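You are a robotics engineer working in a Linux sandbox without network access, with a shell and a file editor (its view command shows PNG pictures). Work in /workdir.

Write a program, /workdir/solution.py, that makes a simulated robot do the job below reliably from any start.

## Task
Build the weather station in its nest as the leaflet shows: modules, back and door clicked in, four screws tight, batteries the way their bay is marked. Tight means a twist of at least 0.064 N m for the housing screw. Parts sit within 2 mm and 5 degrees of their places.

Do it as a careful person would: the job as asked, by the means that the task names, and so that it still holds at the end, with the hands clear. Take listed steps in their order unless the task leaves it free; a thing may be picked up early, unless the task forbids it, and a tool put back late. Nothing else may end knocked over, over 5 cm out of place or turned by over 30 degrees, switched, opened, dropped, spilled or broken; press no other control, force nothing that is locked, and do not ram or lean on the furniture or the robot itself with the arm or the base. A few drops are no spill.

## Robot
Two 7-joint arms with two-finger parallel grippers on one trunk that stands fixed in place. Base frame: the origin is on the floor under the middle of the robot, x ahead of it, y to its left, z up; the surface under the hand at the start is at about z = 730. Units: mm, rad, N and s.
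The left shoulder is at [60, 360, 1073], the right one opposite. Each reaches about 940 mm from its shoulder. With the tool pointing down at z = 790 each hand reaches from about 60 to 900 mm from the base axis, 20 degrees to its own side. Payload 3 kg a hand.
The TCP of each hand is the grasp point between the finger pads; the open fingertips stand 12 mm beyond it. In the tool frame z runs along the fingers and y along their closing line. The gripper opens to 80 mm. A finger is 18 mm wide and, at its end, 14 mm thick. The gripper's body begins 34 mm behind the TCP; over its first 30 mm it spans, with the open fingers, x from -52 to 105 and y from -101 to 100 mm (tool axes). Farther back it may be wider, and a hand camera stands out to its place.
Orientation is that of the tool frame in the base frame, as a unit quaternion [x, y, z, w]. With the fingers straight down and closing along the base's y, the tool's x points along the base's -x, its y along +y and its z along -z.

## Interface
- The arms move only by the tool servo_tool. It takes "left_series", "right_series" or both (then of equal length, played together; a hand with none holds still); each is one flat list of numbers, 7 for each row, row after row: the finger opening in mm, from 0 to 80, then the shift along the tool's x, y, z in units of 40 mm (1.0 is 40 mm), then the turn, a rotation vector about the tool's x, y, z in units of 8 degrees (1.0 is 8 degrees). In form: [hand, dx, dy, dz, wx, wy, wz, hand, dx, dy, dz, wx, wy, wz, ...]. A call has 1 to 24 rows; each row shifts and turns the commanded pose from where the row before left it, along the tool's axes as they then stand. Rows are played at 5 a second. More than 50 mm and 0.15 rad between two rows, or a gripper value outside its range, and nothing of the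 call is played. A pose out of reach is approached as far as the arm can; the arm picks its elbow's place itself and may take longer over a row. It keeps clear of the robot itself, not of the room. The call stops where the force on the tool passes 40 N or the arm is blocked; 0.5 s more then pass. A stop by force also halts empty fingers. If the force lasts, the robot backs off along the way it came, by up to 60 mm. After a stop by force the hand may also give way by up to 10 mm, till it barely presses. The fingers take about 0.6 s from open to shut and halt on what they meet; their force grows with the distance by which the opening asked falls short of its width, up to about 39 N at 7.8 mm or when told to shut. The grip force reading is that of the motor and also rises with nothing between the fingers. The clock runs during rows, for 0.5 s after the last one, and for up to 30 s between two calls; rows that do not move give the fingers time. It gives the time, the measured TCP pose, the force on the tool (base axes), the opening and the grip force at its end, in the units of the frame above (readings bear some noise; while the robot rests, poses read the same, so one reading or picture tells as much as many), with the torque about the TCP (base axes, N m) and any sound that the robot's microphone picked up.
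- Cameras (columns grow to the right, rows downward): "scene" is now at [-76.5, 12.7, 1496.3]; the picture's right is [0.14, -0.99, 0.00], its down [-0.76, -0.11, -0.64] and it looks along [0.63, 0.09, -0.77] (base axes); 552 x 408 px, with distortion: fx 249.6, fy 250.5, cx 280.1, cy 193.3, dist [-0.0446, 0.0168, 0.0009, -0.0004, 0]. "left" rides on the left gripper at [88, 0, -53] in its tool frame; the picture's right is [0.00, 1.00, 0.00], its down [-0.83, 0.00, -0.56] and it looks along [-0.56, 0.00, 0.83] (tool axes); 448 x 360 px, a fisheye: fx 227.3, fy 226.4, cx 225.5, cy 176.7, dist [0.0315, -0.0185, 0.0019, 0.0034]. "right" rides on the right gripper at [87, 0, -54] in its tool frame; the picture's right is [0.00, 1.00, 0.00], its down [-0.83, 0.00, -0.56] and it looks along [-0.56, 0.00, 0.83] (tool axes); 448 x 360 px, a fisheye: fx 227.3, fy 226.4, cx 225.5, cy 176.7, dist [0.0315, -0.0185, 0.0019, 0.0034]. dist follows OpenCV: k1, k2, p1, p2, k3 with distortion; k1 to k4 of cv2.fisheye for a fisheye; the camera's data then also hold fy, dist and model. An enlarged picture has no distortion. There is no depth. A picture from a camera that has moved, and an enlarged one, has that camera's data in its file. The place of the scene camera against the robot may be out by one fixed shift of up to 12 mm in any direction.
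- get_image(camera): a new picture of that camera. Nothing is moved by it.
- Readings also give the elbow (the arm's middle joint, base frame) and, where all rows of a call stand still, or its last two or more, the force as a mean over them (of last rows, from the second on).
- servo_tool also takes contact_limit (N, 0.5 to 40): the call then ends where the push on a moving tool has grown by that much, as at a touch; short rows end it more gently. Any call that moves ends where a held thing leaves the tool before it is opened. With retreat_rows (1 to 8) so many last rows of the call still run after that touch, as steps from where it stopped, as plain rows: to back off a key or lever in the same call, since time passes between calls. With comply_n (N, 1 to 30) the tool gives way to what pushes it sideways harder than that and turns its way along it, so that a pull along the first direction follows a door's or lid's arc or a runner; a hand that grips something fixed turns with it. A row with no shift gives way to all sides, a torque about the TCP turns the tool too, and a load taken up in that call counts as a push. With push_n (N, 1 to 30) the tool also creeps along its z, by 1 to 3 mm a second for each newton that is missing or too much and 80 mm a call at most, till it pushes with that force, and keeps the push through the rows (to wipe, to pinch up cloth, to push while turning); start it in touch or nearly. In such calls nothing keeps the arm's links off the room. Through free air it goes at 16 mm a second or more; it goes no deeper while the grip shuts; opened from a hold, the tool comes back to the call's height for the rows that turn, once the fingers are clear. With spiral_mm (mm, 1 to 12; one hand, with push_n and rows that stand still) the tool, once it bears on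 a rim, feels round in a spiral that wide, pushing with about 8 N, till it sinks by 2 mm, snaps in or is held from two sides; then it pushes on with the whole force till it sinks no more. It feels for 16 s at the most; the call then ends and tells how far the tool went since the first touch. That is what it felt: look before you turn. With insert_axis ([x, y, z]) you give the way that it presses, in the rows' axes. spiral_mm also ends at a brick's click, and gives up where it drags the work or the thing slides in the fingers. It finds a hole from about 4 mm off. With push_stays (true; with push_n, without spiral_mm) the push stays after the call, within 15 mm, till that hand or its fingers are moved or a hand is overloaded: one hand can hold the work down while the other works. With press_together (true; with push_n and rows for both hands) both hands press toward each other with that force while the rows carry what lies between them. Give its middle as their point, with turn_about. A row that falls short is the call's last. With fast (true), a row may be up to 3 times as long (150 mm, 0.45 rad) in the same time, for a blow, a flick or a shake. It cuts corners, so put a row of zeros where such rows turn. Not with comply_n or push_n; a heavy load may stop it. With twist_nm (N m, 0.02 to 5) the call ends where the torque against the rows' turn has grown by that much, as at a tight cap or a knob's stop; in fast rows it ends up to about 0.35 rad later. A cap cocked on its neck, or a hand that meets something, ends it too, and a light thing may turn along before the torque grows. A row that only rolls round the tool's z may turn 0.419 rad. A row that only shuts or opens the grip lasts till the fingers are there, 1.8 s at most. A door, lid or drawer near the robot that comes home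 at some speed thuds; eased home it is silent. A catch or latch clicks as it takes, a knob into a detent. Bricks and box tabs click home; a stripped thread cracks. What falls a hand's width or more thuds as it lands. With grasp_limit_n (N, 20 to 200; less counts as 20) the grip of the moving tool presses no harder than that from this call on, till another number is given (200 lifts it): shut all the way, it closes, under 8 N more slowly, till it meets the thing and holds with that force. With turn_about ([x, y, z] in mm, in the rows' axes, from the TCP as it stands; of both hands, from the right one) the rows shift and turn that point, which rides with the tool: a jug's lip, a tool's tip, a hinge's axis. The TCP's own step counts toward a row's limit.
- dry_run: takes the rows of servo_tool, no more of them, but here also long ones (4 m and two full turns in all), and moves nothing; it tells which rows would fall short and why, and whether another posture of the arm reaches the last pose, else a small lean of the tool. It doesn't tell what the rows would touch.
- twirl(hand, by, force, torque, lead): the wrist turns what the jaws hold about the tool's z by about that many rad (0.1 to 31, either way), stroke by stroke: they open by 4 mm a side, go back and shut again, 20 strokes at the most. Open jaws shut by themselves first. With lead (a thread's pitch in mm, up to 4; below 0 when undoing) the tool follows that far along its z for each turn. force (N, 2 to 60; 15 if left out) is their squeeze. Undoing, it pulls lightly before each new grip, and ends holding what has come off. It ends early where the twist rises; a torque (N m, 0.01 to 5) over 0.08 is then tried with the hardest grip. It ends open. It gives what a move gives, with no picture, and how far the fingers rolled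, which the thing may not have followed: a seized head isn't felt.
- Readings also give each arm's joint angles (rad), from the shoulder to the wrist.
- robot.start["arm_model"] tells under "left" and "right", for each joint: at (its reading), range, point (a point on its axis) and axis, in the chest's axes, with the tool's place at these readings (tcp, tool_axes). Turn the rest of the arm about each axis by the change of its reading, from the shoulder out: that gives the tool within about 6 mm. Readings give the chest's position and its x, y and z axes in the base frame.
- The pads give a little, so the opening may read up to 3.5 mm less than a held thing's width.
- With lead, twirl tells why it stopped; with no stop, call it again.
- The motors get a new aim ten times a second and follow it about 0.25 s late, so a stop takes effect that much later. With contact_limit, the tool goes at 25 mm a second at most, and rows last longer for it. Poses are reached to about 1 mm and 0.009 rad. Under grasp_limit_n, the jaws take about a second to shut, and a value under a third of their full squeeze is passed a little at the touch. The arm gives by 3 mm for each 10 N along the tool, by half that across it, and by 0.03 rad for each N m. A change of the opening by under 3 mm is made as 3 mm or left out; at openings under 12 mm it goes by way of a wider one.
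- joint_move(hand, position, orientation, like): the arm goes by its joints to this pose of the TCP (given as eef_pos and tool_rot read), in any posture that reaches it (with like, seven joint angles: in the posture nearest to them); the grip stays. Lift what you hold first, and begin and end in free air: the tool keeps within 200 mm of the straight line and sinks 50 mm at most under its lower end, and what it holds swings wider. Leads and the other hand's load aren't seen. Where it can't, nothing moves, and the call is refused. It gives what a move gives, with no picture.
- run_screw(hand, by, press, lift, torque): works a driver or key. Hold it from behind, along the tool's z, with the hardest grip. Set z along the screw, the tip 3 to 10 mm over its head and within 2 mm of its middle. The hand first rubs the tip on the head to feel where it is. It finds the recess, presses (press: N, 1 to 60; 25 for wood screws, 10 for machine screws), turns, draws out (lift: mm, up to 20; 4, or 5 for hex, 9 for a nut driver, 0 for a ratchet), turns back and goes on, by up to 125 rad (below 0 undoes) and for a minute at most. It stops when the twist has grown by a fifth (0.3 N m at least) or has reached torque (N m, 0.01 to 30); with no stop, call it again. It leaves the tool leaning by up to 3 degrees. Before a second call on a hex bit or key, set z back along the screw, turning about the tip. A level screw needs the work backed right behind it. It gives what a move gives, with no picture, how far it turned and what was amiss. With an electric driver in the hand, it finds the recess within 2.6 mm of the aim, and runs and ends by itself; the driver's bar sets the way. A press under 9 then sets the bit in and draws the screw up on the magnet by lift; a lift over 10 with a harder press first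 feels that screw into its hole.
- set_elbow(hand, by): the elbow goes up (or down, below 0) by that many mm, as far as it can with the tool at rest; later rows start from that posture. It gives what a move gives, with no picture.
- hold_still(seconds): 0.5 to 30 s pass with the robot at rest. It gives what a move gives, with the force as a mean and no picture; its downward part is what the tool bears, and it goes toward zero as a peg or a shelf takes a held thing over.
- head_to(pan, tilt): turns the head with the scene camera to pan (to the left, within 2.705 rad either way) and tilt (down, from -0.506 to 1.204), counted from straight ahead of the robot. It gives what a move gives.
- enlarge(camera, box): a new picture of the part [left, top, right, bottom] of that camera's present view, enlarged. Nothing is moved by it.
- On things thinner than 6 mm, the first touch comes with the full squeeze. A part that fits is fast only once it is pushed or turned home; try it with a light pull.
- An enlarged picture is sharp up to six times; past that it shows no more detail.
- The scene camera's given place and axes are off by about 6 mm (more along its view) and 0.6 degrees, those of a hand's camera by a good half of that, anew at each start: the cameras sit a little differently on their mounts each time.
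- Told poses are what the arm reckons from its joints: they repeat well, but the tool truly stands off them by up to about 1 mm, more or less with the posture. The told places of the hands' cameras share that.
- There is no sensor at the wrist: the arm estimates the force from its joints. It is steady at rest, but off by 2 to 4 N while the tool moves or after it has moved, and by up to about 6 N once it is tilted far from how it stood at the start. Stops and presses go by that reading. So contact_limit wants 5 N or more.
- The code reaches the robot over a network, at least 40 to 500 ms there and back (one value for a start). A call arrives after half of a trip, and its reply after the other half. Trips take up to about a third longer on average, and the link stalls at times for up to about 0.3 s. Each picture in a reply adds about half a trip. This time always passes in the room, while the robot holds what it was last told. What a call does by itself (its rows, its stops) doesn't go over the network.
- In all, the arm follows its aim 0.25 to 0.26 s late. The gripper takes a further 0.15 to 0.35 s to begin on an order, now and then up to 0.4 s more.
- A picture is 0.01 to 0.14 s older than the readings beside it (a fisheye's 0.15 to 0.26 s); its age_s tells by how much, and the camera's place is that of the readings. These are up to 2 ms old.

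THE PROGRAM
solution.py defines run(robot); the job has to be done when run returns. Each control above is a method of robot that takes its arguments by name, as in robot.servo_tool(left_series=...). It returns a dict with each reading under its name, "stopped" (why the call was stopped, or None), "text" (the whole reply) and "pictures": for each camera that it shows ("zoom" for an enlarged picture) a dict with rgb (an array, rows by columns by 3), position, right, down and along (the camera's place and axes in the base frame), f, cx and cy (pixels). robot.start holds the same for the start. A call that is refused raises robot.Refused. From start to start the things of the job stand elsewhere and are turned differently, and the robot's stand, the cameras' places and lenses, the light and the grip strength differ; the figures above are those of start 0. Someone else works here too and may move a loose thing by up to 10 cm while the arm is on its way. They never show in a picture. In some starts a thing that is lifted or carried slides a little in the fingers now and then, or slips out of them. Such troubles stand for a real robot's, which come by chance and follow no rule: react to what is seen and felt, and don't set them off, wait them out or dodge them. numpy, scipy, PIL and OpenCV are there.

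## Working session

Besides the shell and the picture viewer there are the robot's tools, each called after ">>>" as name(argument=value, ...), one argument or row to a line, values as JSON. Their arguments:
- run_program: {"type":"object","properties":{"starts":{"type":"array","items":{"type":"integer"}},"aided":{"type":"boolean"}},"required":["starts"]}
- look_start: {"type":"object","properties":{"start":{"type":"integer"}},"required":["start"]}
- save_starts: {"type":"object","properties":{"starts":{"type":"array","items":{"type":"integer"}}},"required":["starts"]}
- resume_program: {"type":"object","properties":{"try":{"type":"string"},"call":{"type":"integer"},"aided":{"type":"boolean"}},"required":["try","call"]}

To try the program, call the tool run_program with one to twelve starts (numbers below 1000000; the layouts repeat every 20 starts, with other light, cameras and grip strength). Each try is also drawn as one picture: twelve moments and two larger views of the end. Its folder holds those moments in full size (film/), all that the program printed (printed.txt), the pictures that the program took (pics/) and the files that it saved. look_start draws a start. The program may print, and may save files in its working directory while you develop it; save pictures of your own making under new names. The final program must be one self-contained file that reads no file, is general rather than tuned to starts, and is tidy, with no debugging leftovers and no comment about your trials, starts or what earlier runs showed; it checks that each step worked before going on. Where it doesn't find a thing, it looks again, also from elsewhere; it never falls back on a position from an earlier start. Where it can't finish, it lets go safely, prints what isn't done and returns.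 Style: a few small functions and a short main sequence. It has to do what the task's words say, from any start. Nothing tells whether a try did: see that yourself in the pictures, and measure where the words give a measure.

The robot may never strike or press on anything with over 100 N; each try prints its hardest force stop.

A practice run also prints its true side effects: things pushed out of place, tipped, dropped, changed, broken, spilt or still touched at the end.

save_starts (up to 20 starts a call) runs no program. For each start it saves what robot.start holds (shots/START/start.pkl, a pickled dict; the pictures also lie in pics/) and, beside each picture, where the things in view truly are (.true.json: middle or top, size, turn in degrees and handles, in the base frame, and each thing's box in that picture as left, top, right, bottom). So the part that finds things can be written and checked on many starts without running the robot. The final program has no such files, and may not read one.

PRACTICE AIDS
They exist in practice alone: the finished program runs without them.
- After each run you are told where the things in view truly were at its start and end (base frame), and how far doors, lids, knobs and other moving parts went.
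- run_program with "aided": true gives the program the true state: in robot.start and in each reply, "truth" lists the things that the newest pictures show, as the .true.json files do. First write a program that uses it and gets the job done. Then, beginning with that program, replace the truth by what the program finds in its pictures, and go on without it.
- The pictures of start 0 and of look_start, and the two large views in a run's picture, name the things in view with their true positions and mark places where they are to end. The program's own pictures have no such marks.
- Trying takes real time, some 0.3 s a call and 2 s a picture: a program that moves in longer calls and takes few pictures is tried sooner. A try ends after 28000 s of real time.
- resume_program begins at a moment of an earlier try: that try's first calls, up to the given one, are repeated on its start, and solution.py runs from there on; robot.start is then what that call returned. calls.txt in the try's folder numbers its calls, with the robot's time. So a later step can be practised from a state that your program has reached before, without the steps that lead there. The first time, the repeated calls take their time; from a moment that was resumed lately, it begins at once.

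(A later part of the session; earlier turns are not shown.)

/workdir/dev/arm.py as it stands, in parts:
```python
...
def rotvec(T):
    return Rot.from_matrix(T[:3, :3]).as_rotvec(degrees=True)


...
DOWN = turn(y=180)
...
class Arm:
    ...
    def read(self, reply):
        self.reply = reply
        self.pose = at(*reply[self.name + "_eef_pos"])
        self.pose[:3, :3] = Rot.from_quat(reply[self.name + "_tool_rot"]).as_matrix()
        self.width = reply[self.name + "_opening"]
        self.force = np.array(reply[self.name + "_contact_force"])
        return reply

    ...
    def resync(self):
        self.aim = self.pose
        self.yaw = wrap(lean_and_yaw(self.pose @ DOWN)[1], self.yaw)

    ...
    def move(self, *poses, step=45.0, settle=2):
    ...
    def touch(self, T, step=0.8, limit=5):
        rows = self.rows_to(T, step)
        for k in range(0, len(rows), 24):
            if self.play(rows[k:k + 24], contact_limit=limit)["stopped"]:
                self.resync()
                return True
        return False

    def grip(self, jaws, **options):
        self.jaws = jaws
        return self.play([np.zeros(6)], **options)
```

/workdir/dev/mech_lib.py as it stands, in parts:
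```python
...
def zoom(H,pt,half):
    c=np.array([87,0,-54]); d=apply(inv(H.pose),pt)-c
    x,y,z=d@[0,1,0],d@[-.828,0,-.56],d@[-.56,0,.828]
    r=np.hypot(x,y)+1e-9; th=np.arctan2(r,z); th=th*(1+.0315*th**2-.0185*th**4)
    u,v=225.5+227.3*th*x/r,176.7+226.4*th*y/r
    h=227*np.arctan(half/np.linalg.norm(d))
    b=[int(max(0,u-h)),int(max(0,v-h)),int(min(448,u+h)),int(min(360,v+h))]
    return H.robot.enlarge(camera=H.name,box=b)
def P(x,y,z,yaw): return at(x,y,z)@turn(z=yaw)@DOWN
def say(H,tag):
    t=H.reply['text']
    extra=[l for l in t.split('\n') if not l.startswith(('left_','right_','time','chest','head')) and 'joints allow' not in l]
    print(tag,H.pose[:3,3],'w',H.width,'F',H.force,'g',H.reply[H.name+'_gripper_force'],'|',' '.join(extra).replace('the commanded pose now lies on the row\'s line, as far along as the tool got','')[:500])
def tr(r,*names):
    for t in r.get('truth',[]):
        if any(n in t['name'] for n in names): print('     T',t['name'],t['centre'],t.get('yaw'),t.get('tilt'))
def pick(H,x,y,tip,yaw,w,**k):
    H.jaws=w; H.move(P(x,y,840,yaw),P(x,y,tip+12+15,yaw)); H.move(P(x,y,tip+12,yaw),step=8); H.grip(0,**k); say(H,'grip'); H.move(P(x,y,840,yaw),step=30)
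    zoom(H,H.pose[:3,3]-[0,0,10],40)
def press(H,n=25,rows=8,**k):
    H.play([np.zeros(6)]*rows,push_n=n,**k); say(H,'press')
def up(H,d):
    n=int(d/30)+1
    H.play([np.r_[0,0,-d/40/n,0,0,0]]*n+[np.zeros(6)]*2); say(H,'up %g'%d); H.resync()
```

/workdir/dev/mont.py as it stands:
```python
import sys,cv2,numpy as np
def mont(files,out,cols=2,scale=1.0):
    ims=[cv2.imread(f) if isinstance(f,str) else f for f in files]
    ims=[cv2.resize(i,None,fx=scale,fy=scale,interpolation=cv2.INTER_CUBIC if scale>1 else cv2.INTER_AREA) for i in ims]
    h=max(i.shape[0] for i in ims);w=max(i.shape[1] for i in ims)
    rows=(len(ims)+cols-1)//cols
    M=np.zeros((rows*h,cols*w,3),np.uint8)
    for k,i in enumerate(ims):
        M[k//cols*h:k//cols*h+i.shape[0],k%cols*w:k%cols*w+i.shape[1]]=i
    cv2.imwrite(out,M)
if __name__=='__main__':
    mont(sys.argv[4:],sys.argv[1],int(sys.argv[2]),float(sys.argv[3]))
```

View /workdir/dev/m.png

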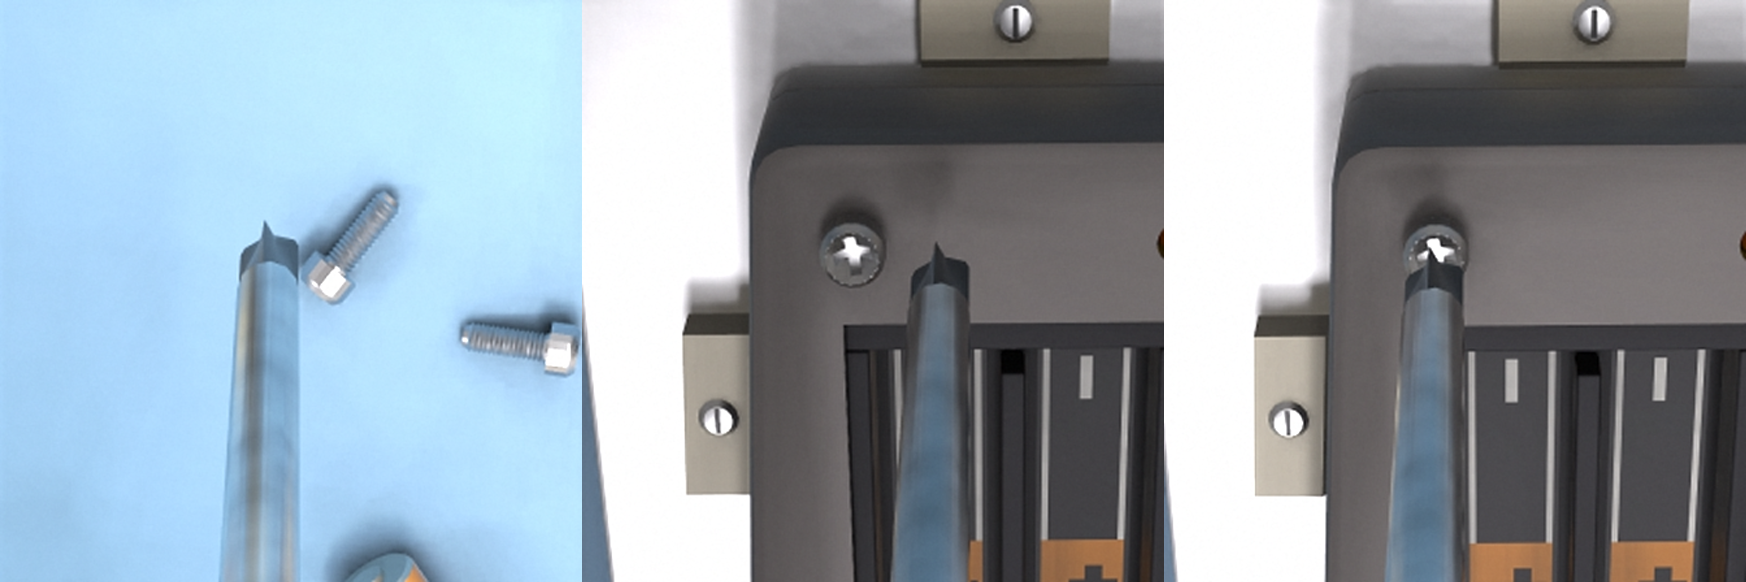

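```bash
cd /workdir; ls; ls dev runs; cat dev/arm.py; cat dev/mech_lib.py; cat dev/t.py
```

```text
dev
pics
runs
shots
solution.py
start0
truth.txt
dev:
arm.py
calib.py
gather.py
lib0.py
m.png
m2.png
mech_lib.py
mont.py
ortho.py
show.py
t.py

runs:
002_start1
003_start0
004_start0
005_start0
006_start0
007_start0
007_start21
007_start42
007_start63
008_start0
008_start1
008_start11
008_start13
008_start18
008_start2
008_start4
008_start5
008_start6
008_start8
009_start0
010_start0
011_start0
012_start0
013_start0
014_start0
015_start0
016_start0
017_start0
018_start0
019_start0
020_start0
021_start0
022_start0
023_start0
024_start0
024_start1
024_start11
024_start2
024_start4
024_start5
024_start6
024_start8
025_start0
026_start0
027_start0
028_start0
029_start0
030_start0
031_start0
import cv2
import numpy as np
from scipy.optimize import least_squares
from scipy.spatial.transform import Rotation as Rot

inv, norm = np.linalg.inv, np.linalg.norm


class Trouble(Exception):
    """A step did not work out."""


# ---------------------------------------------------------------- poses (4x4)

def at(x=0.0, y=0.0, z=0.0):
    T = np.eye(4)
    T[:3, 3] = x, y, z
    return T


def turn(x=0.0, y=0.0, z=0.0):
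    """Rotation given as a rotation vector in degrees."""
    T = np.eye(4)
    T[:3, :3] = Rot.from_rotvec([x, y, z], degrees=True).as_matrix()
    return T


def rotvec(T):
    return Rot.from_matrix(T[:3, :3]).as_rotvec(degrees=True)


def apply(T, points):
    return np.asarray(points, float) @ T[:3, :3].T + T[:3, 3]


def wrap(angle, middle=0.0):
    return (angle - middle + 180) % 360 - 180 + middle


def lean_and_yaw(T):
    """Splits a rotation into a yaw and a following lean about a level axis."""
    axis = np.cross([0, 0, 1], T[:3, 2])
    lean = axis / (norm(axis) + 1e-9) * np.degrees(np.arctan2(norm(axis), T[2, 2]))
    rest = turn(*-lean) @ T
    return lean, np.degrees(np.arctan2(rest[1, 0], rest[0, 0]))


DOWN = turn(y=180)
TIP = 12.0


class Arm:
    def __init__(self, robot, name):
        self.robot, self.name = robot, name
        self.side = 1 if name == "left" else -1
        self.shoulder = np.array([60, 360 * self.side, 1073.0])
        self.read(robot.start)
        self.aim, self.jaws = self.pose, 80.0
        self.yaw = self.winding(self.pose)

    def read(self, reply):
        self.reply = reply
        self.pose = at(*reply[self.name + "_eef_pos"])
        self.pose[:3, :3] = Rot.from_quat(reply[self.name + "_tool_rot"]).as_matrix()
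        self.width = reply[self.name + "_opening"]
        self.force = np.array(reply[self.name + "_contact_force"])
        return reply

    def mid_yaw(self, T):
        dx, dy, _ = T[:3, 3] - self.shoulder
        return np.degrees(np.arctan2(dy, dx)) - 45 * self.side

    def winding(self, T):
        return wrap(lean_and_yaw(T @ DOWN)[1], self.mid_yaw(T))

    def stretch(self, T):
        d = apply(T, [0, 0, -207]) - self.shoulder
        along = d @ T[:3, 2]
        return np.hypot(along, norm(d - along * T[:3, 2]) - 88)

    def reaches(self, T):
        return self.stretch(T) < 705 and abs(self.winding(T) - self.mid_yaw(T)) < 148

    def play(self, rows, **options):
        series = [float(v) for row in rows for v in (self.jaws, *row)]
        return self.read(self.robot.servo_tool(**{self.name + "_series": series}, **options))

    def resync(self):
        self.aim = self.pose
        self.yaw = wrap(lean_and_yaw(self.pose @ DOWN)[1], self.yaw)

    def rows_to(self, T, step):
        lean0, lean1 = lean_and_yaw(self.aim @ DOWN)[0], lean_and_yaw(T @ DOWN)[0]
        p0, p1, yaw1 = self.aim[:3, 3], T[:3, 3], self.winding(T)
        n = int(max(norm(p1 - p0) / step, (norm(lean1 - lean0) + abs(yaw1 - self.yaw)) / 8.3)) + 1
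        path = [at(*p0 + t * (p1 - p0)) @ turn(*lean0 + t * (lean1 - lean0))
                @ turn(z=self.yaw + t * (yaw1 - self.yaw)) @ DOWN for t in np.linspace(0, 1, n + 1)]
        steps = [inv(a) @ b for a, b in zip(path, path[1:])]
        self.aim, self.yaw = T, yaw1
        return [np.r_[s[:3, 3] / 40, rotvec(s) / 8] for s in steps]

    def move(self, *poses, step=45.0, settle=2):
        rows = [row for T in poses for row in self.rows_to(T, step)] + [np.zeros(6)] * settle
        for k in range(0, len(rows), 24):
            if self.play(rows[k:k + 24])["stopped"]:
                self.resync()
                raise Trouble(self.reply["stopped"])
        error = inv(self.aim) @ self.pose
        if norm(error[:3, 3]) > 4 or norm(rotvec(error)) > 2:
            self.resync()
            raise Trouble(f"the {self.name} hand fell short of its aim")

    def touch(self, T, step=0.8, limit=5):
        rows = self.rows_to(T, step)
        for k in range(0, len(rows), 24):
            if self.play(rows[k:k + 24], contact_limit=limit)["stopped"]:
                self.resync()
                return True
        return False

    def grip(self, jaws, **options):
        self.jaws = jaws
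        return self.play([np.zeros(6)], **options)
np.set_printoptions(precision=1,suppress=True,linewidth=170)
def zoom(H,pt,half):
    c=np.array([87,0,-54]); d=apply(inv(H.pose),pt)-c
    x,y,z=d@[0,1,0],d@[-.828,0,-.56],d@[-.56,0,.828]
    r=np.hypot(x,y)+1e-9; th=np.arctan2(r,z); th=th*(1+.0315*th**2-.0185*th**4)
    u,v=225.5+227.3*th*x/r,176.7+226.4*th*y/r
    h=227*np.arctan(half/np.linalg.norm(d))
    b=[int(max(0,u-h)),int(max(0,v-h)),int(min(448,u+h)),int(min(360,v+h))]
    return H.robot.enlarge(camera=H.name,box=b)
def P(x,y,z,yaw): return at(x,y,z)@turn(z=yaw)@DOWN
def say(H,tag):
    t=H.reply['text']
    extra=[l for l in t.split('\n') if not l.startswith(('left_','right_','time','chest','head')) and 'joints allow' not in l]
    print(tag,H.pose[:3,3],'w',H.width,'F',H.force,'g',H.reply[H.name+'_gripper_force'],'|',' '.join(extra).replace('the commanded pose now lies on the row\'s line, as far along as the tool got','')[:500])
def tr(r,*names):
    for t in r.get('truth',[]):
        if any(n in t['name'] for n in names): print('     T',t['name'],t['centre'],t.get('yaw'),t.get('tilt'))
def pick(H,x,y,tip,yaw,w,**k):
    H.jaws=w; H.move(P(x,y,840,yaw),P(x,y,tip+12+15,yaw)); H.move(P(x,y,tip+12,yaw),step=8); H.grip(0,**k); say(H,'grip'); H.move(P(x,y,840,yaw),step=30)
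    zoom(H,H.pose[:3,3]-[0,0,10],40)
def press(H,n=25,rows=8,**k):
    H.play([np.zeros(6)]*rows,push_n=n,**k); say(H,'press')
def up(H,d):
    n=int(d/30)+1
    H.play([np.r_[0,0,-d/40/n,0,0,0]]*n+[np.zeros(6)]*2); say(H,'up %g'%d); H.resync()
def trs(r):
    return [(t['name'][-6:],t['centre'],t['yaw'],t['tilt']) for t in r['truth'] if (t['name']=='housing screw' and t['centre'][2]>760) or 'driver' in t['name']]
def run(robot):
    L,R=Arm(robot,'left'),Arm(robot,'right')
    try:
        L.grip(16); up(L,60); L.jaws=50; L.move(P(480,300,1050,-90))
        R.jaws=55; R.move(P(417,15,880,90)); R.move(P(417,15,790,90)); R.move(P(417,15,752,90),step=8); R.grip(0); say(R,'grip')
        R.move(P(418,15,930,90)); A=at(450,0,930)@turn(x=86.6)@turn(z=90)@DOWN; R.move(A)
        L.move(P(450,0,1050,-90)); L.move(P(450,0,1015,-90)); L.move(P(450,0,978,-90),step=8)
        L.grip(0); say(L,'grip'); R.grip(55); R.move(A@at(z=-60)); R.move(P(450,-300,950,90))
        print(trs(zoom(L,apply(L.pose,[0,0,174]),12)))
        x,y=547,180
        L.move(P(x,y+20,990,-90)); L.move(P(x+10,y,964,-90)); zoom(L,[x,y,785],12); L.move(P(x,y,964,-90)); print(trs(zoom(L,[x,y,785],12)))
    except Trouble as e: print(e); print(L.reply['text'][-500:]); print(R.reply['text'][-500:])
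```

```bash
cd /workdir; cat > dev/t.py <<'EOF'
def trs(r):
    return [(t['name'][-6:],t['centre'],t['yaw'],t['tilt']) for t in r['truth'] if (t['name']=='housing screw' and t['centre'][2]>760) or 'driver' in t['name']]
def run(robot):
    L,R=Arm(robot,'left'),Arm(robot,'right')
    L.jaws=0
    try:
        print(L.pose)
        r=L.read(robot.run_screw(hand='left',by=3,press=10,lift=4,torque=0.09)); say(L,'screw'); print(r['text'][-900:])
        print(trs(zoom(L,[547,180,785],12)))
    except Trouble as e: print(e); print(L.reply['text'][-500:]); print(R.reply['text'][-500:])
EOF
cat dev/arm.py dev/mech_lib.py dev/t.py > solution.py; tail -5 runs/031_start0/calls.txt | cut -c1-200
```

```text
166 589.6 s servo_tool
167 591.3 s servo_tool
168 591.6 s enlarge
169 593.1 s servo_tool
170 593.4 s enlarge
```

>>> resume_program(
  try="031_start0",
  call=170,
  aided=true,
)

```text
start 0: the program ran to its end; ended at 611 s after 2 calls; force stops 0; side effects: wx driver is still touched; picture: runs/032_start0/film.png
truly, at the start (base frame, mm): display glass middle [466.0, 350.0, 747.0], turned -90.0 degrees; backlight panel middle [550.0, 350.0, 747.0], turned -90.0 degrees; speaker middle [563.0, -278.0, 745.0], turned -109.0 degrees; main board middle [668.0, -195.0, 752.0], turned -90.0 degrees; key block middle [606.0, -220.0, 749.0], turned 24.0 degrees; radio module middle [673.0, -63.0, 745.0], turned -158.0 degrees; pressure module middle [626.0, -79.0, 744.0], turned 35.0 degrees; station back housing middle [668.0, 355.0, 750.0], turned -90.0 degrees; housing screw middle [461.0, -21.0, 741.0], turned 53.0 degrees; housing screw middle [472.0, 28.0, 741.0], turned 149.0 degrees; housing screw middle [484.0, -34.0, 741.0], turned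 178.0 degrees; battery door middle [483.0, -160.0, 749.0], turned -90.0 degrees; black and copper battery middle [477.0, -90.0, 745.0], turned 123.0 degrees; black and copper battery middle [619.0, -320.0, 745.0], turned 78.0 degrees; screw rack middle [468.0, 150.0, 743.0], turned 0.0 degrees; glass rest middle [508.0, 350.0, 742.0], turned -90.0 degrees
truly, at the end (base frame, mm): key block middle [567.0, 73.0, 770.0], turned 91.0 degrees; station back housing middle [566.0, 74.0, 768.0], turned -90.0 degrees; housing screw middle [548.0, 180.0, 776.0], turned -90.0 degrees; housing screw middle [461.0, -20.0, 741.0], turned 108.0 degrees; housing screw middle [471.0, 28.0, 741.0], turned -156.0 degrees; battery door middle [483.0, -160.0, 749.0], turned -90.0 degrees; black and copper battery middle [477.0, -90.0, 745.0], turned 124.0 degrees; black and copper battery middle [619.0, -320.0, 745.0], turned 78.0 degrees; cross screwdriver middle [547.0, 178.0, 884.0], turned -95.0 degrees; battery cradle middle [473.0, -265.0, 742.0], turned -90.0 degrees; screw rack middle [468.0, 150.0, 743.0], turned 0.0 degrees; station front housing middle [566.0, 74.0, 761.0], turned -90.0 degrees; assembly nest middle [566.0, 74.0, 746.0], turned -89.0 degrees; light blue kit board middle [548.0, 75.0, 734.0], turned -90.0 degrees; cover rest middle [483.0, -160.0, 742.0], turned -90.0 degrees; glass rest middle [508.0, 350.0, 742.0], turned -90.0 degrees
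[[  0.    1.    0.  547. ]
 [  1.    0.    0.  179.2]
 [  0.    0.   -1.  964.1]
 [  0.    0.    0.    1. ]]
screw [547.9 180.6 955.6] w 33.2 F [-1.1  0.   0.7] g 39.0 | turned: 0.0 stopped: the twist has grown
time: 610.8
left_eef_pos: [547.9, 180.6, 955.6]
left_tool_rot: [0.762, 0.647, -0.006, 0.003]
left_contact_force: [-1.1, 0.0, 0.7]
left_wrist_torque: [-0.06, -0.34, 0.17]
left_opening: 33.2
left_gripper_force: 39.0
left_joint angles: [-0.922, 0.267, 1.283, 2.288, -0.337, 0.806, -1.141]
left_elbow: [186.9, 397.2, 1372.1]
right_eef_pos: [449.9, -299.5, 950.0]
right_tool_rot: [0.707, -0.707, -0.002, -0.002]
right_contact_force: [0.6, 1.9, 0.2]
right_wrist_torque: [-0.26, -0.12, 0.21]
right_opening: 55.0
right_gripper_force: 0.0
right_joint angles: [-0.487, -0.328, 0.674, 2.702, 0.316, 0.723, -1.651]
right_elbow: [48.0, -295.1, 1393.0]
chest position: [-0.2, 0.2, 1073.2]
chest axes: [[1.0, 0.0, 0.0], [0.0, 1.0, -0.0001], [0.0, 0.0001, 1.0]]
head pan, tilt: [0.145, 0.874]
turned: 0.0
stopped: the twist has grown
[(' screw', [548.0, 180.0, 776.0], -90.0, 0), ('driver', [547.0, 178.0, 884.0], -95.0, 86)]
```

```bash
cd /workdir; grep -a "screw" runs/031_start0/printed.txt | tail -2; cat > dev/t.py <<'EOF'
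def trs(r):
    return [(t['name'][-6:],t['centre'],t['yaw'],t['tilt']) for t in r['truth'] if (t['name']=='housing screw' and t['centre'][2]>760) or 'driver' in t['name']]
def run(robot):
    L,R=Arm(robot,'left'),Arm(robot,'right')
    L.jaws=0
    def sc(**k):
        r=L.read(robot.run_screw(hand='left',**k)); say(L,str(k)); print('   t',r['time'],rotvec(L.pose@DOWN),trs(zoom(L,[547,180,785],12)))
        L.resync(); up(L,10); L.move(P(547,180,964,-90))
    try:
        sc(by=-8,press=10,lift=4,torque=0.3)
        sc(by=30,press=10,lift=4,torque=0.05)
        for tq in (.065,.08,.1,.12,.15,.2,.25,.3,.4):
            sc(by=10,press=10,lift=4,torque=tq)
    except Trouble as e: print(e); print(L.reply['text'][-500:]); print(R.reply['text'][-500:])
EOF
cat dev/arm.py dev/mech_lib.py dev/t.py > solution.py
```

```text
[(' screw', [547.0, 180.0, 776.0], -79.0, 0), ('driver', [450.0, -2.0, 906.0], -85.0, 87)]
[(' screw', [547.0, 180.0, 776.0], -79.0, 0), ('driver', [547.0, 178.0, 892.0], -83.0, 87)]
```

>>> resume_program(
  try="031_start0",
  call=170,
  aided=true,
)

```text
start 0: the program ran to its end; ended at 1055 s after 44 calls; force stops 0; side effects: wx driver is still touched; picture: runs/033_start0/film.png
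truly, at the start (base frame, mm): display glass middle [466.0, 350.0, 747.0], turned -90.0 degrees; backlight panel middle [550.0, 350.0, 747.0], turned -90.0 degrees; speaker middle [563.0, -278.0, 745.0], turned -109.0 degrees; main board middle [668.0, -195.0, 752.0], turned -90.0 degrees; key block middle [606.0, -220.0, 749.0], turned 24.0 degrees; radio module middle [673.0, -63.0, 745.0], turned -158.0 degrees; pressure module middle [626.0, -79.0, 744.0], turned 35.0 degrees; station back housing middle [668.0, 355.0, 750.0], turned -90.0 degrees; housing screw middle [461.0, -21.0, 741.0], turned 53.0 degrees; housing screw middle [472.0, 28.0, 741.0], turned 149.0 degrees; housing screw middle [484.0, -34.0, 741.0], turned 178.0 degrees; battery door middle [483.0, -160.0, 749.0], turned -90.0 degrees; black and copper battery middle [477.0, -90.0, 745.0], turned 123.0 degrees; black and copper battery middle [619.0, -320.0, 745.0], turned 78.0 degrees; screw rack middle [468.0, 150.0, 743.0], turned 0.0 degrees; glass rest middle [508.0, 350.0, 742.0], turned -90.0 degrees
truly, at the end (base frame, mm): station back housing middle [538.0, 69.0, 768.0], turned -105.0 degrees; housing screw middle [549.0, 176.0, 776.0], turned -105.0 degrees; battery door middle [483.0, -160.0, 749.0], turned -90.0 degrees; black and copper battery middle [477.0, -90.0, 745.0], turned 124.0 degrees; black and copper battery middle [619.0, -320.0, 745.0], turned 78.0 degrees; cross screwdriver middle [547.0, 180.0, 893.0], turned -84.0 degrees; battery cradle middle [473.0, -265.0, 742.0], turned -90.0 degrees; screw rack middle [468.0, 150.0, 743.0], turned 0.0 degrees; station front housing middle [538.0, 69.0, 761.0], turned -105.0 degrees; assembly nest middle [539.0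, 70.0, 746.0], turned -105.0 degrees; light blue kit board middle [548.0, 75.0, 734.0], turned -90.0 degrees; cover rest middle [483.0, -160.0, 742.0], turned -90.0 degrees; glass rest middle [508.0, 350.0, 742.0], turned -90.0 degrees; blue plug middle [624.0, -400.0, 736.0], turned 0.0 degrees; circuit board rest middle [668.0, -195.0, 742.0], turned -90.0 degrees; red plug middle [663.0, -428.0, 736.0], turned 0.0 degrees
t 734.3 [-0.3  0.1 -8.4] [(' screw', [548.0, 180.0, 776.0], -90.0, 0), ('driver', [552.0, 180.0, 884.0], -3.0, 87)]
up 10 [549.9 179.5 965. ] w 33.0 F [-0.2  1.3 -3.4] g 38.1 | 
{'by': 10, 'press': 10, 'lift': 4, 'torque': 0.1} [549.5 179.5 955.4] w 33.4 F [-0.8  0.5  0.1] g 39.0 | turned: 0.087 stopped: the twist has grown
   t 755.0 [ -0.6  -0.3 -13.4] [(' screw', [549.0, 180.0, 776.0], -95.0, 0), ('driver', [552.0, 179.0, 884.0], -10.0, 86)]
up 10 [548.8 179.7 965.4] w 33.4 F [-1.4  1.3 -3.2] g 39.3 | 
{'by': 10, 'press': 10, 'lift': 4, 'torque': 0.12} [547.4 179.5 955.3] w 33.4 F [-0.7 -0.4  2.4] g 39.8 | turned: 0.087 stopped: the twist has grown
   t 773.6 [ -0.8  -1.2 -20.5] [(' screw', [549.0, 178.0, 776.0], -100.0, 0), ('driver', [551.0, 178.0, 884.0], -20.0, 85)]
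up 10 [547.3 180.1 964.9] w 33.4 F [-1.5  0.6 -1. ] g 39.1 | 
{'by': 10, 'press': 10, 'lift': 4, 'torque': 0.15} [547.6 179.9 955.2] w 33.2 F [-0.2  1.2 -0.3] g 38.9 | turned: 0.75 stopped: the twist has grown
   t 841.6 [ -0.8   0.5 156.5] [(' screw', [549.0, 178.0, 776.0], -101.0, 0), ('driver', [545.0, 181.0, 884.0], 171.0, 87)]
up 10 [547.7 179.9 964.9] w 33.2 F [-0.4  0.  -3.4] g 38.5 | 
{'by': 10, 'press': 10, 'lift': 4, 'torque': 0.2} [549.9 181.  954.9] w 33.2 F [-2.1  0.3  0. ] g 38.5 | turned: 0.087 stopped: the twist has grown
   t 861.8 [ -0.3  -0.2 -35.7] [(' screw', [548.0, 177.0, 776.0], -105.0, 0), ('driver', [552.0, 180.0, 883.0], -32.0, 86)]
up 10 [549.6 180.8 965.1] w 33.2 F [-2.2  0.3 -2.2] g 38.0 | 
{'by': 10, 'press': 10, 'lift': 4, 'torque': 0.25} [550.3 183.4 955.5] w 33.0 F [-1.4  0.4 -0.9] g 38.3 | turned: 9.966
   t 916.9 [ -0.1  -1.1 -15.3] [(' screw', [548.0, 176.0, 776.0], -105.0, 0), ('driver', [553.0, 184.0, 884.0], -5.0, 86)]
up 10 [550.2 183.6 965.7] w 33.0 F [-2.7  0.6 -1.5] g 38.4 | 
{'by': 10, 'press': 10, 'lift': 4, 'torque': 0.3} [547.2 183.  954.7] w 33.0 F [-1.7 -0.1 -1.5] g 37.2 | turned: 0.0 stopped: the bit has found no recess
   t 985.0 [ -0.9  -0.6 -81.5] [(' screw', [549.0, 176.0, 776.0], -105.0, 0), ('driver', [548.0, 182.0, 883.0], -73.0, 87)]
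up 10 [547.1 183.  964.7] w 33.0 F [-0.6  0.2 -2. ] g 37.8 | 
{'by': 10, 'press': 10, 'lift': 4, 'torque': 0.4} [545.3 183.1 954.4] w 32.8 F [-1.7  1.4 -1.3] g 36.6 | turned: 0.0 stopped: the bit has found no recess
   t 1051.6 [ -0.9  -0.8 -82.1] [(' screw', [549.0, 176.0, 776.0], -105.0, 0), ('driver', [546.0, 181.0, 883.0], -77.0, 87)]
up 10 [545.3 183.1 964.3] w 32.8 F [-1.2  1.2 -1.3] g 37.0 |
```

```bash
cd /workdir; cut -c1-220 runs/033_start0/printed.txt | grep -v "^up" | head -12; python3 - <<'EOF'
import glob
print(sorted(glob.glob('runs/033_start0/pics/*.png')))
EOF
```

```text
{'by': -8, 'press': 10, 'lift': 4, 'torque': 0.3} [544.9 179.6 958.1] w 33.2 F [-1.3  0.9 -0.3] g 39.0 | turned: -7.976
   t 636.9 [-0.2 -0.6 -2.3] [(' screw', [547.0, 180.0, 777.0], 13.0, 0), ('driver', [548.0, 180.0, 886.0], 2.0, 86)]
{'by': 30, 'press': 10, 'lift': 4, 'torque': 0.05} [547.3 179.9 955.5] w 33.0 F [-2.4  1.4  1.8] g 37.8 | turned: 4.608 stopped: the twist has grown
   t 694.0 [ -0.6  -0.1 -75.6] [(' screw', [547.0, 180.0, 776.0], -70.0, 0), ('driver', [548.0, 178.0, 884.0], -72.0, 86)]
{'by': 10, 'press': 10, 'lift': 4, 'torque': 0.065} [548.5 181.3 955.5] w 33.0 F [-1.5  0.   0.2] g 37.7 | turned: 0.593 stopped: the twist has grown
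   t 717.6 [ -1.4  -0.3 -87.1] [(' screw', [548.0, 180.0, 776.0], -80.0, 0), ('driver', [548.0, 178.0, 884.0], -88.0, 86)]
{'by': 10, 'press': 10, 'lift': 4, 'torque': 0.08} [549.8 179.4 955.5] w 33.0 F [ 0.   0.4 -0.2] g 38.1 | turned: 0.0 stopped: the twist has grown
   t 734.3 [-0.3  0.1 -8.4] [(' screw', [548.0, 180.0, 776.0], -90.0, 0), ('driver', [552.0, 180.0, 884.0], -3.0, 87)]
{'by': 10, 'press': 10, 'lift': 4, 'torque': 0.1} [549.5 179.5 955.4] w 33.4 F [-0.8  0.5  0.1] g 39.0 | turned: 0.087 stopped: the twist has grown
   t 755.0 [ -0.6  -0.3 -13.4] [(' screw', [549.0, 180.0, 776.0], -95.0, 0), ('driver', [552.0, 179.0, 884.0], -10.0, 86)]
{'by': 10, 'press': 10, 'lift': 4, 'torque': 0.12} [547.4 179.5 955.3] w 33.4 F [-0.7 -0.4  2.4] g 39.8 | turned: 0.087 stopped: the twist has grown
   t 773.6 [ -0.8  -1.2 -20.5] [(' screw', [549.0, 178.0, 776.0], -100.0, 0), ('driver', [551.0, 178.0, 884.0], -20.0, 85)]
['runs/033_start0/pics/223_zoom.png', 'runs/033_start0/pics/226_zoom.png', 'runs/033_start0/pics/231_zoom.png', 'runs/033_start0/pics/235_zoom.png', 'runs/033_start0/pics/240_zoom.png', 'runs/033_start0/pics/244_zoom.png', 'runs/033_start0/pics/249_zoom.png', 'runs/033_start0/pics/254_zoom.png', 'runs/033_start0/pics/258_zoom.png', 'runs/033_start0/pics/263_zoom.png', 'runs/033_start0/pics/268_zoom.png', 'runs/033_start0/pics/273_zoom.png']
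```

```bash
cd /workdir; cat > dev/t.py <<'EOF'
def run(robot):
    L,R=Arm(robot,'left'),Arm(robot,'right')
    try:
        L.jaws=30; up(L,80)
        L.move(P(477,-90,900,-90)); 
        r=zoom(L,[477,-90,745],40); tr(r,'batt')
        # battery 1: + end along 123 deg; closing across -> tool x along the axis
        pick(L,477,-90,742,123-180,30)
        L.move(P(500,0,850,-90),P(558,141.5,830,-90)); r=zoom(L,[567,141,775],40); tr(r,'batt','back')
        L.move(P(558,141.5,803,-90)); zoom(L,[567,141,775],40)
        print(L.touch(P(558,141.5,780,-90))); say(L,'touch'); r=zoom(L,[567,141,775],40); tr(r,'batt','back')
        L.grip(22); L.move(P(558,141.5,830,-90)); r=zoom(L,[567,141,775],40); tr(r,'batt','back')
        L.grip(0); L.move(P(558,141.5,800,-90)); print(L.touch(P(558,141.5,775,-90))); say(L,'touch')
        press(L,20); up(L,50);  r=zoom(L,[567,141,775],40); tr(r,'batt','back')
    except Trouble as e: print(e); print(L.reply['text'][-500:]); print(R.reply['text'][-500:])
EOF
cat dev/arm.py dev/mech_lib.py dev/t.py > solution.py
```

```text
(no output)
```

>>> resume_program(
  try="020_start0",
  call=148,
  aided=true,
)

```text
start 0: the program ran to its end; ended at 587 s after 23 calls; force stops 0; side effects: none; picture: runs/034_start0/film.png
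truly, at the start (base frame, mm): display glass middle [466.0, 350.0, 747.0], turned -90.0 degrees; backlight panel middle [550.0, 350.0, 747.0], turned -90.0 degrees; speaker middle [563.0, -278.0, 745.0], turned -109.0 degrees; main board middle [668.0, -195.0, 752.0], turned -90.0 degrees; key block middle [606.0, -220.0, 749.0], turned 24.0 degrees; radio module middle [673.0, -63.0, 745.0], turned -158.0 degrees; pressure module middle [626.0, -79.0, 744.0], turned 35.0 degrees; station back housing middle [668.0, 355.0, 750.0], turned -90.0 degrees; housing screw middle [461.0, -21.0, 741.0], turned 53.0 degrees; housing screw middle [472.0, 28.0, 741.0], turned 149.0 degrees; housing screw middle [484.0, -34.0, 741.0], turned 178.0 degrees; battery door middle [483.0, -160.0, 749.0], turned -90.0 degrees; black and copper battery middle [477.0, -90.0, 745.0], turned 123.0 degrees; black and copper battery middle [619.0, -320.0, 745.0], turned 78.0 degrees; screw rack middle [468.0, 150.0, 743.0], turned 0.0 degrees; glass rest middle [508.0, 350.0, 742.0], turned -90.0 degrees
truly, at the end (base frame, mm): key block middle [567.0, 73.0, 770.0], turned 91.0 degrees; station back housing middle [566.0, 74.0, 768.0], turned -90.0 degrees; housing screw middle [547.0, 180.0, 776.0], turned -79.0 degrees; housing screw middle [461.0, -20.0, 741.0], turned 108.0 degrees; housing screw middle [471.0, 28.0, 741.0], turned -156.0 degrees; housing screw middle [484.0, -35.0, 741.0], turned -127.0 degrees; battery door middle [483.0, -160.0, 749.0], turned -90.0 degrees; black and copper battery middle [556.0, 144.0, 778.0], turned 92.0 degrees; black and copper battery middle [619.0, -320.0, 745.0], turned 78.0 degrees; station front housing middle [566.0, 74.0, 761.0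], turned -90.0 degrees; assembly nest middle [566.0, 74.0, 746.0], turned -89.0 degrees; light blue kit board middle [548.0, 75.0, 734.0], turned -90.0 degrees; screw rack middle [468.0, 150.0, 743.0], turned 0.0 degrees; cross screwdriver middle [418.0, -10.0, 753.0], turned -90.0 degrees; battery cradle middle [473.0, -265.0, 742.0], turned -90.0 degrees; glass rest middle [508.0, 350.0, 742.0], turned -90.0 degrees
up 80 [545.5 177.7 875. ] w 30.1 F [-1.3  1.6 -1.2] g 0.0 | 
     T battery door [483.0, -160.0, 749.0] -90.0 0
     T black and copper battery [477.0, -90.0, 745.0] 124.0 0
     T black and copper battery [619.0, -320.0, 745.0] 78.0 0
     T battery cradle [473.0, -265.0, 742.0] -90.0 0
grip [478.3 -89.5 753.6] w 13.0 F [-0.8  1.3  2.4] g 39.0 | 
     T station back housing [566.0, 74.0, 768.0] -90.0 0
     T battery door [483.0, -160.0, 749.0] -90.0 0
     T black and copper battery [559.0, 142.0, 822.0] 90.0 3
     T black and copper battery [619.0, -320.0, 745.0] 78.0 0
     T battery cradle [473.0, -265.0, 742.0] -90.0 0
True
touch [558.5 141.6 793.4] w 12.8 F [-1.8  0.4  0.5] g 38.8 | stopped in row 16 (left hand): the force on the tool changed by as much as was asked; 
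     T station back housing [566.0, 74.0, 768.0] -90.0 0
     T battery door [483.0, -160.0, 749.0] -90.0 0
     T black and copper battery [558.0, 142.0, 785.0] 90.0 3
     T black and copper battery [619.0, -320.0, 745.0] 78.0 0
     T station back housing [566.0, 74.0, 768.0] -90.0 0
     T battery door [483.0, -160.0, 749.0] -90.0 0
     T black and copper battery [556.0, 144.0, 778.0] 92.0 18
     T black and copper battery [619.0, -320.0, 745.0] 78.0 0
     T battery cradle [473.0, -265.0, 742.0] -90.0 0
True
touch [558.8 141.7 800. ] w 0.0 F [-1.5 -0.3  2.3] g 30.4 | stopped in row 4 (left hand): the force on the tool changed by as much as was asked; 
press [559.9 140.3 799.2] w 0.0 F [-3.5 -0.8 19.5] g 30.3 | 
up 50 [558.3 141.4 841. ] w 0.0 F [-1.1  0.9 -0.7] g 30.6 | 
     T station back housing [566.0, 74.0, 768.0] -90.0 0
     T battery door [483.0, -160.0, 749.0] -90.0 0
     T black and copper battery [556.0, 144.0, 778.0] 92.0 18
     T black and copper battery [619.0, -320.0, 745.0] 78.0 0
     T battery cradle [473.0, -265.0, 742.0] -90.0 0
```

```bash
cd /workdir; ls runs/034_start0/pics | grep png | tail -6; python3 dev/mont.py dev/m.png 3 1 $(ls runs/034_start0/pics/*zoom.png | tail -6)
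```

```text
206_zoom.png
208_zoom.png
210_zoom.png
212_zoom.png
215_zoom.png
222_zoom.png
```

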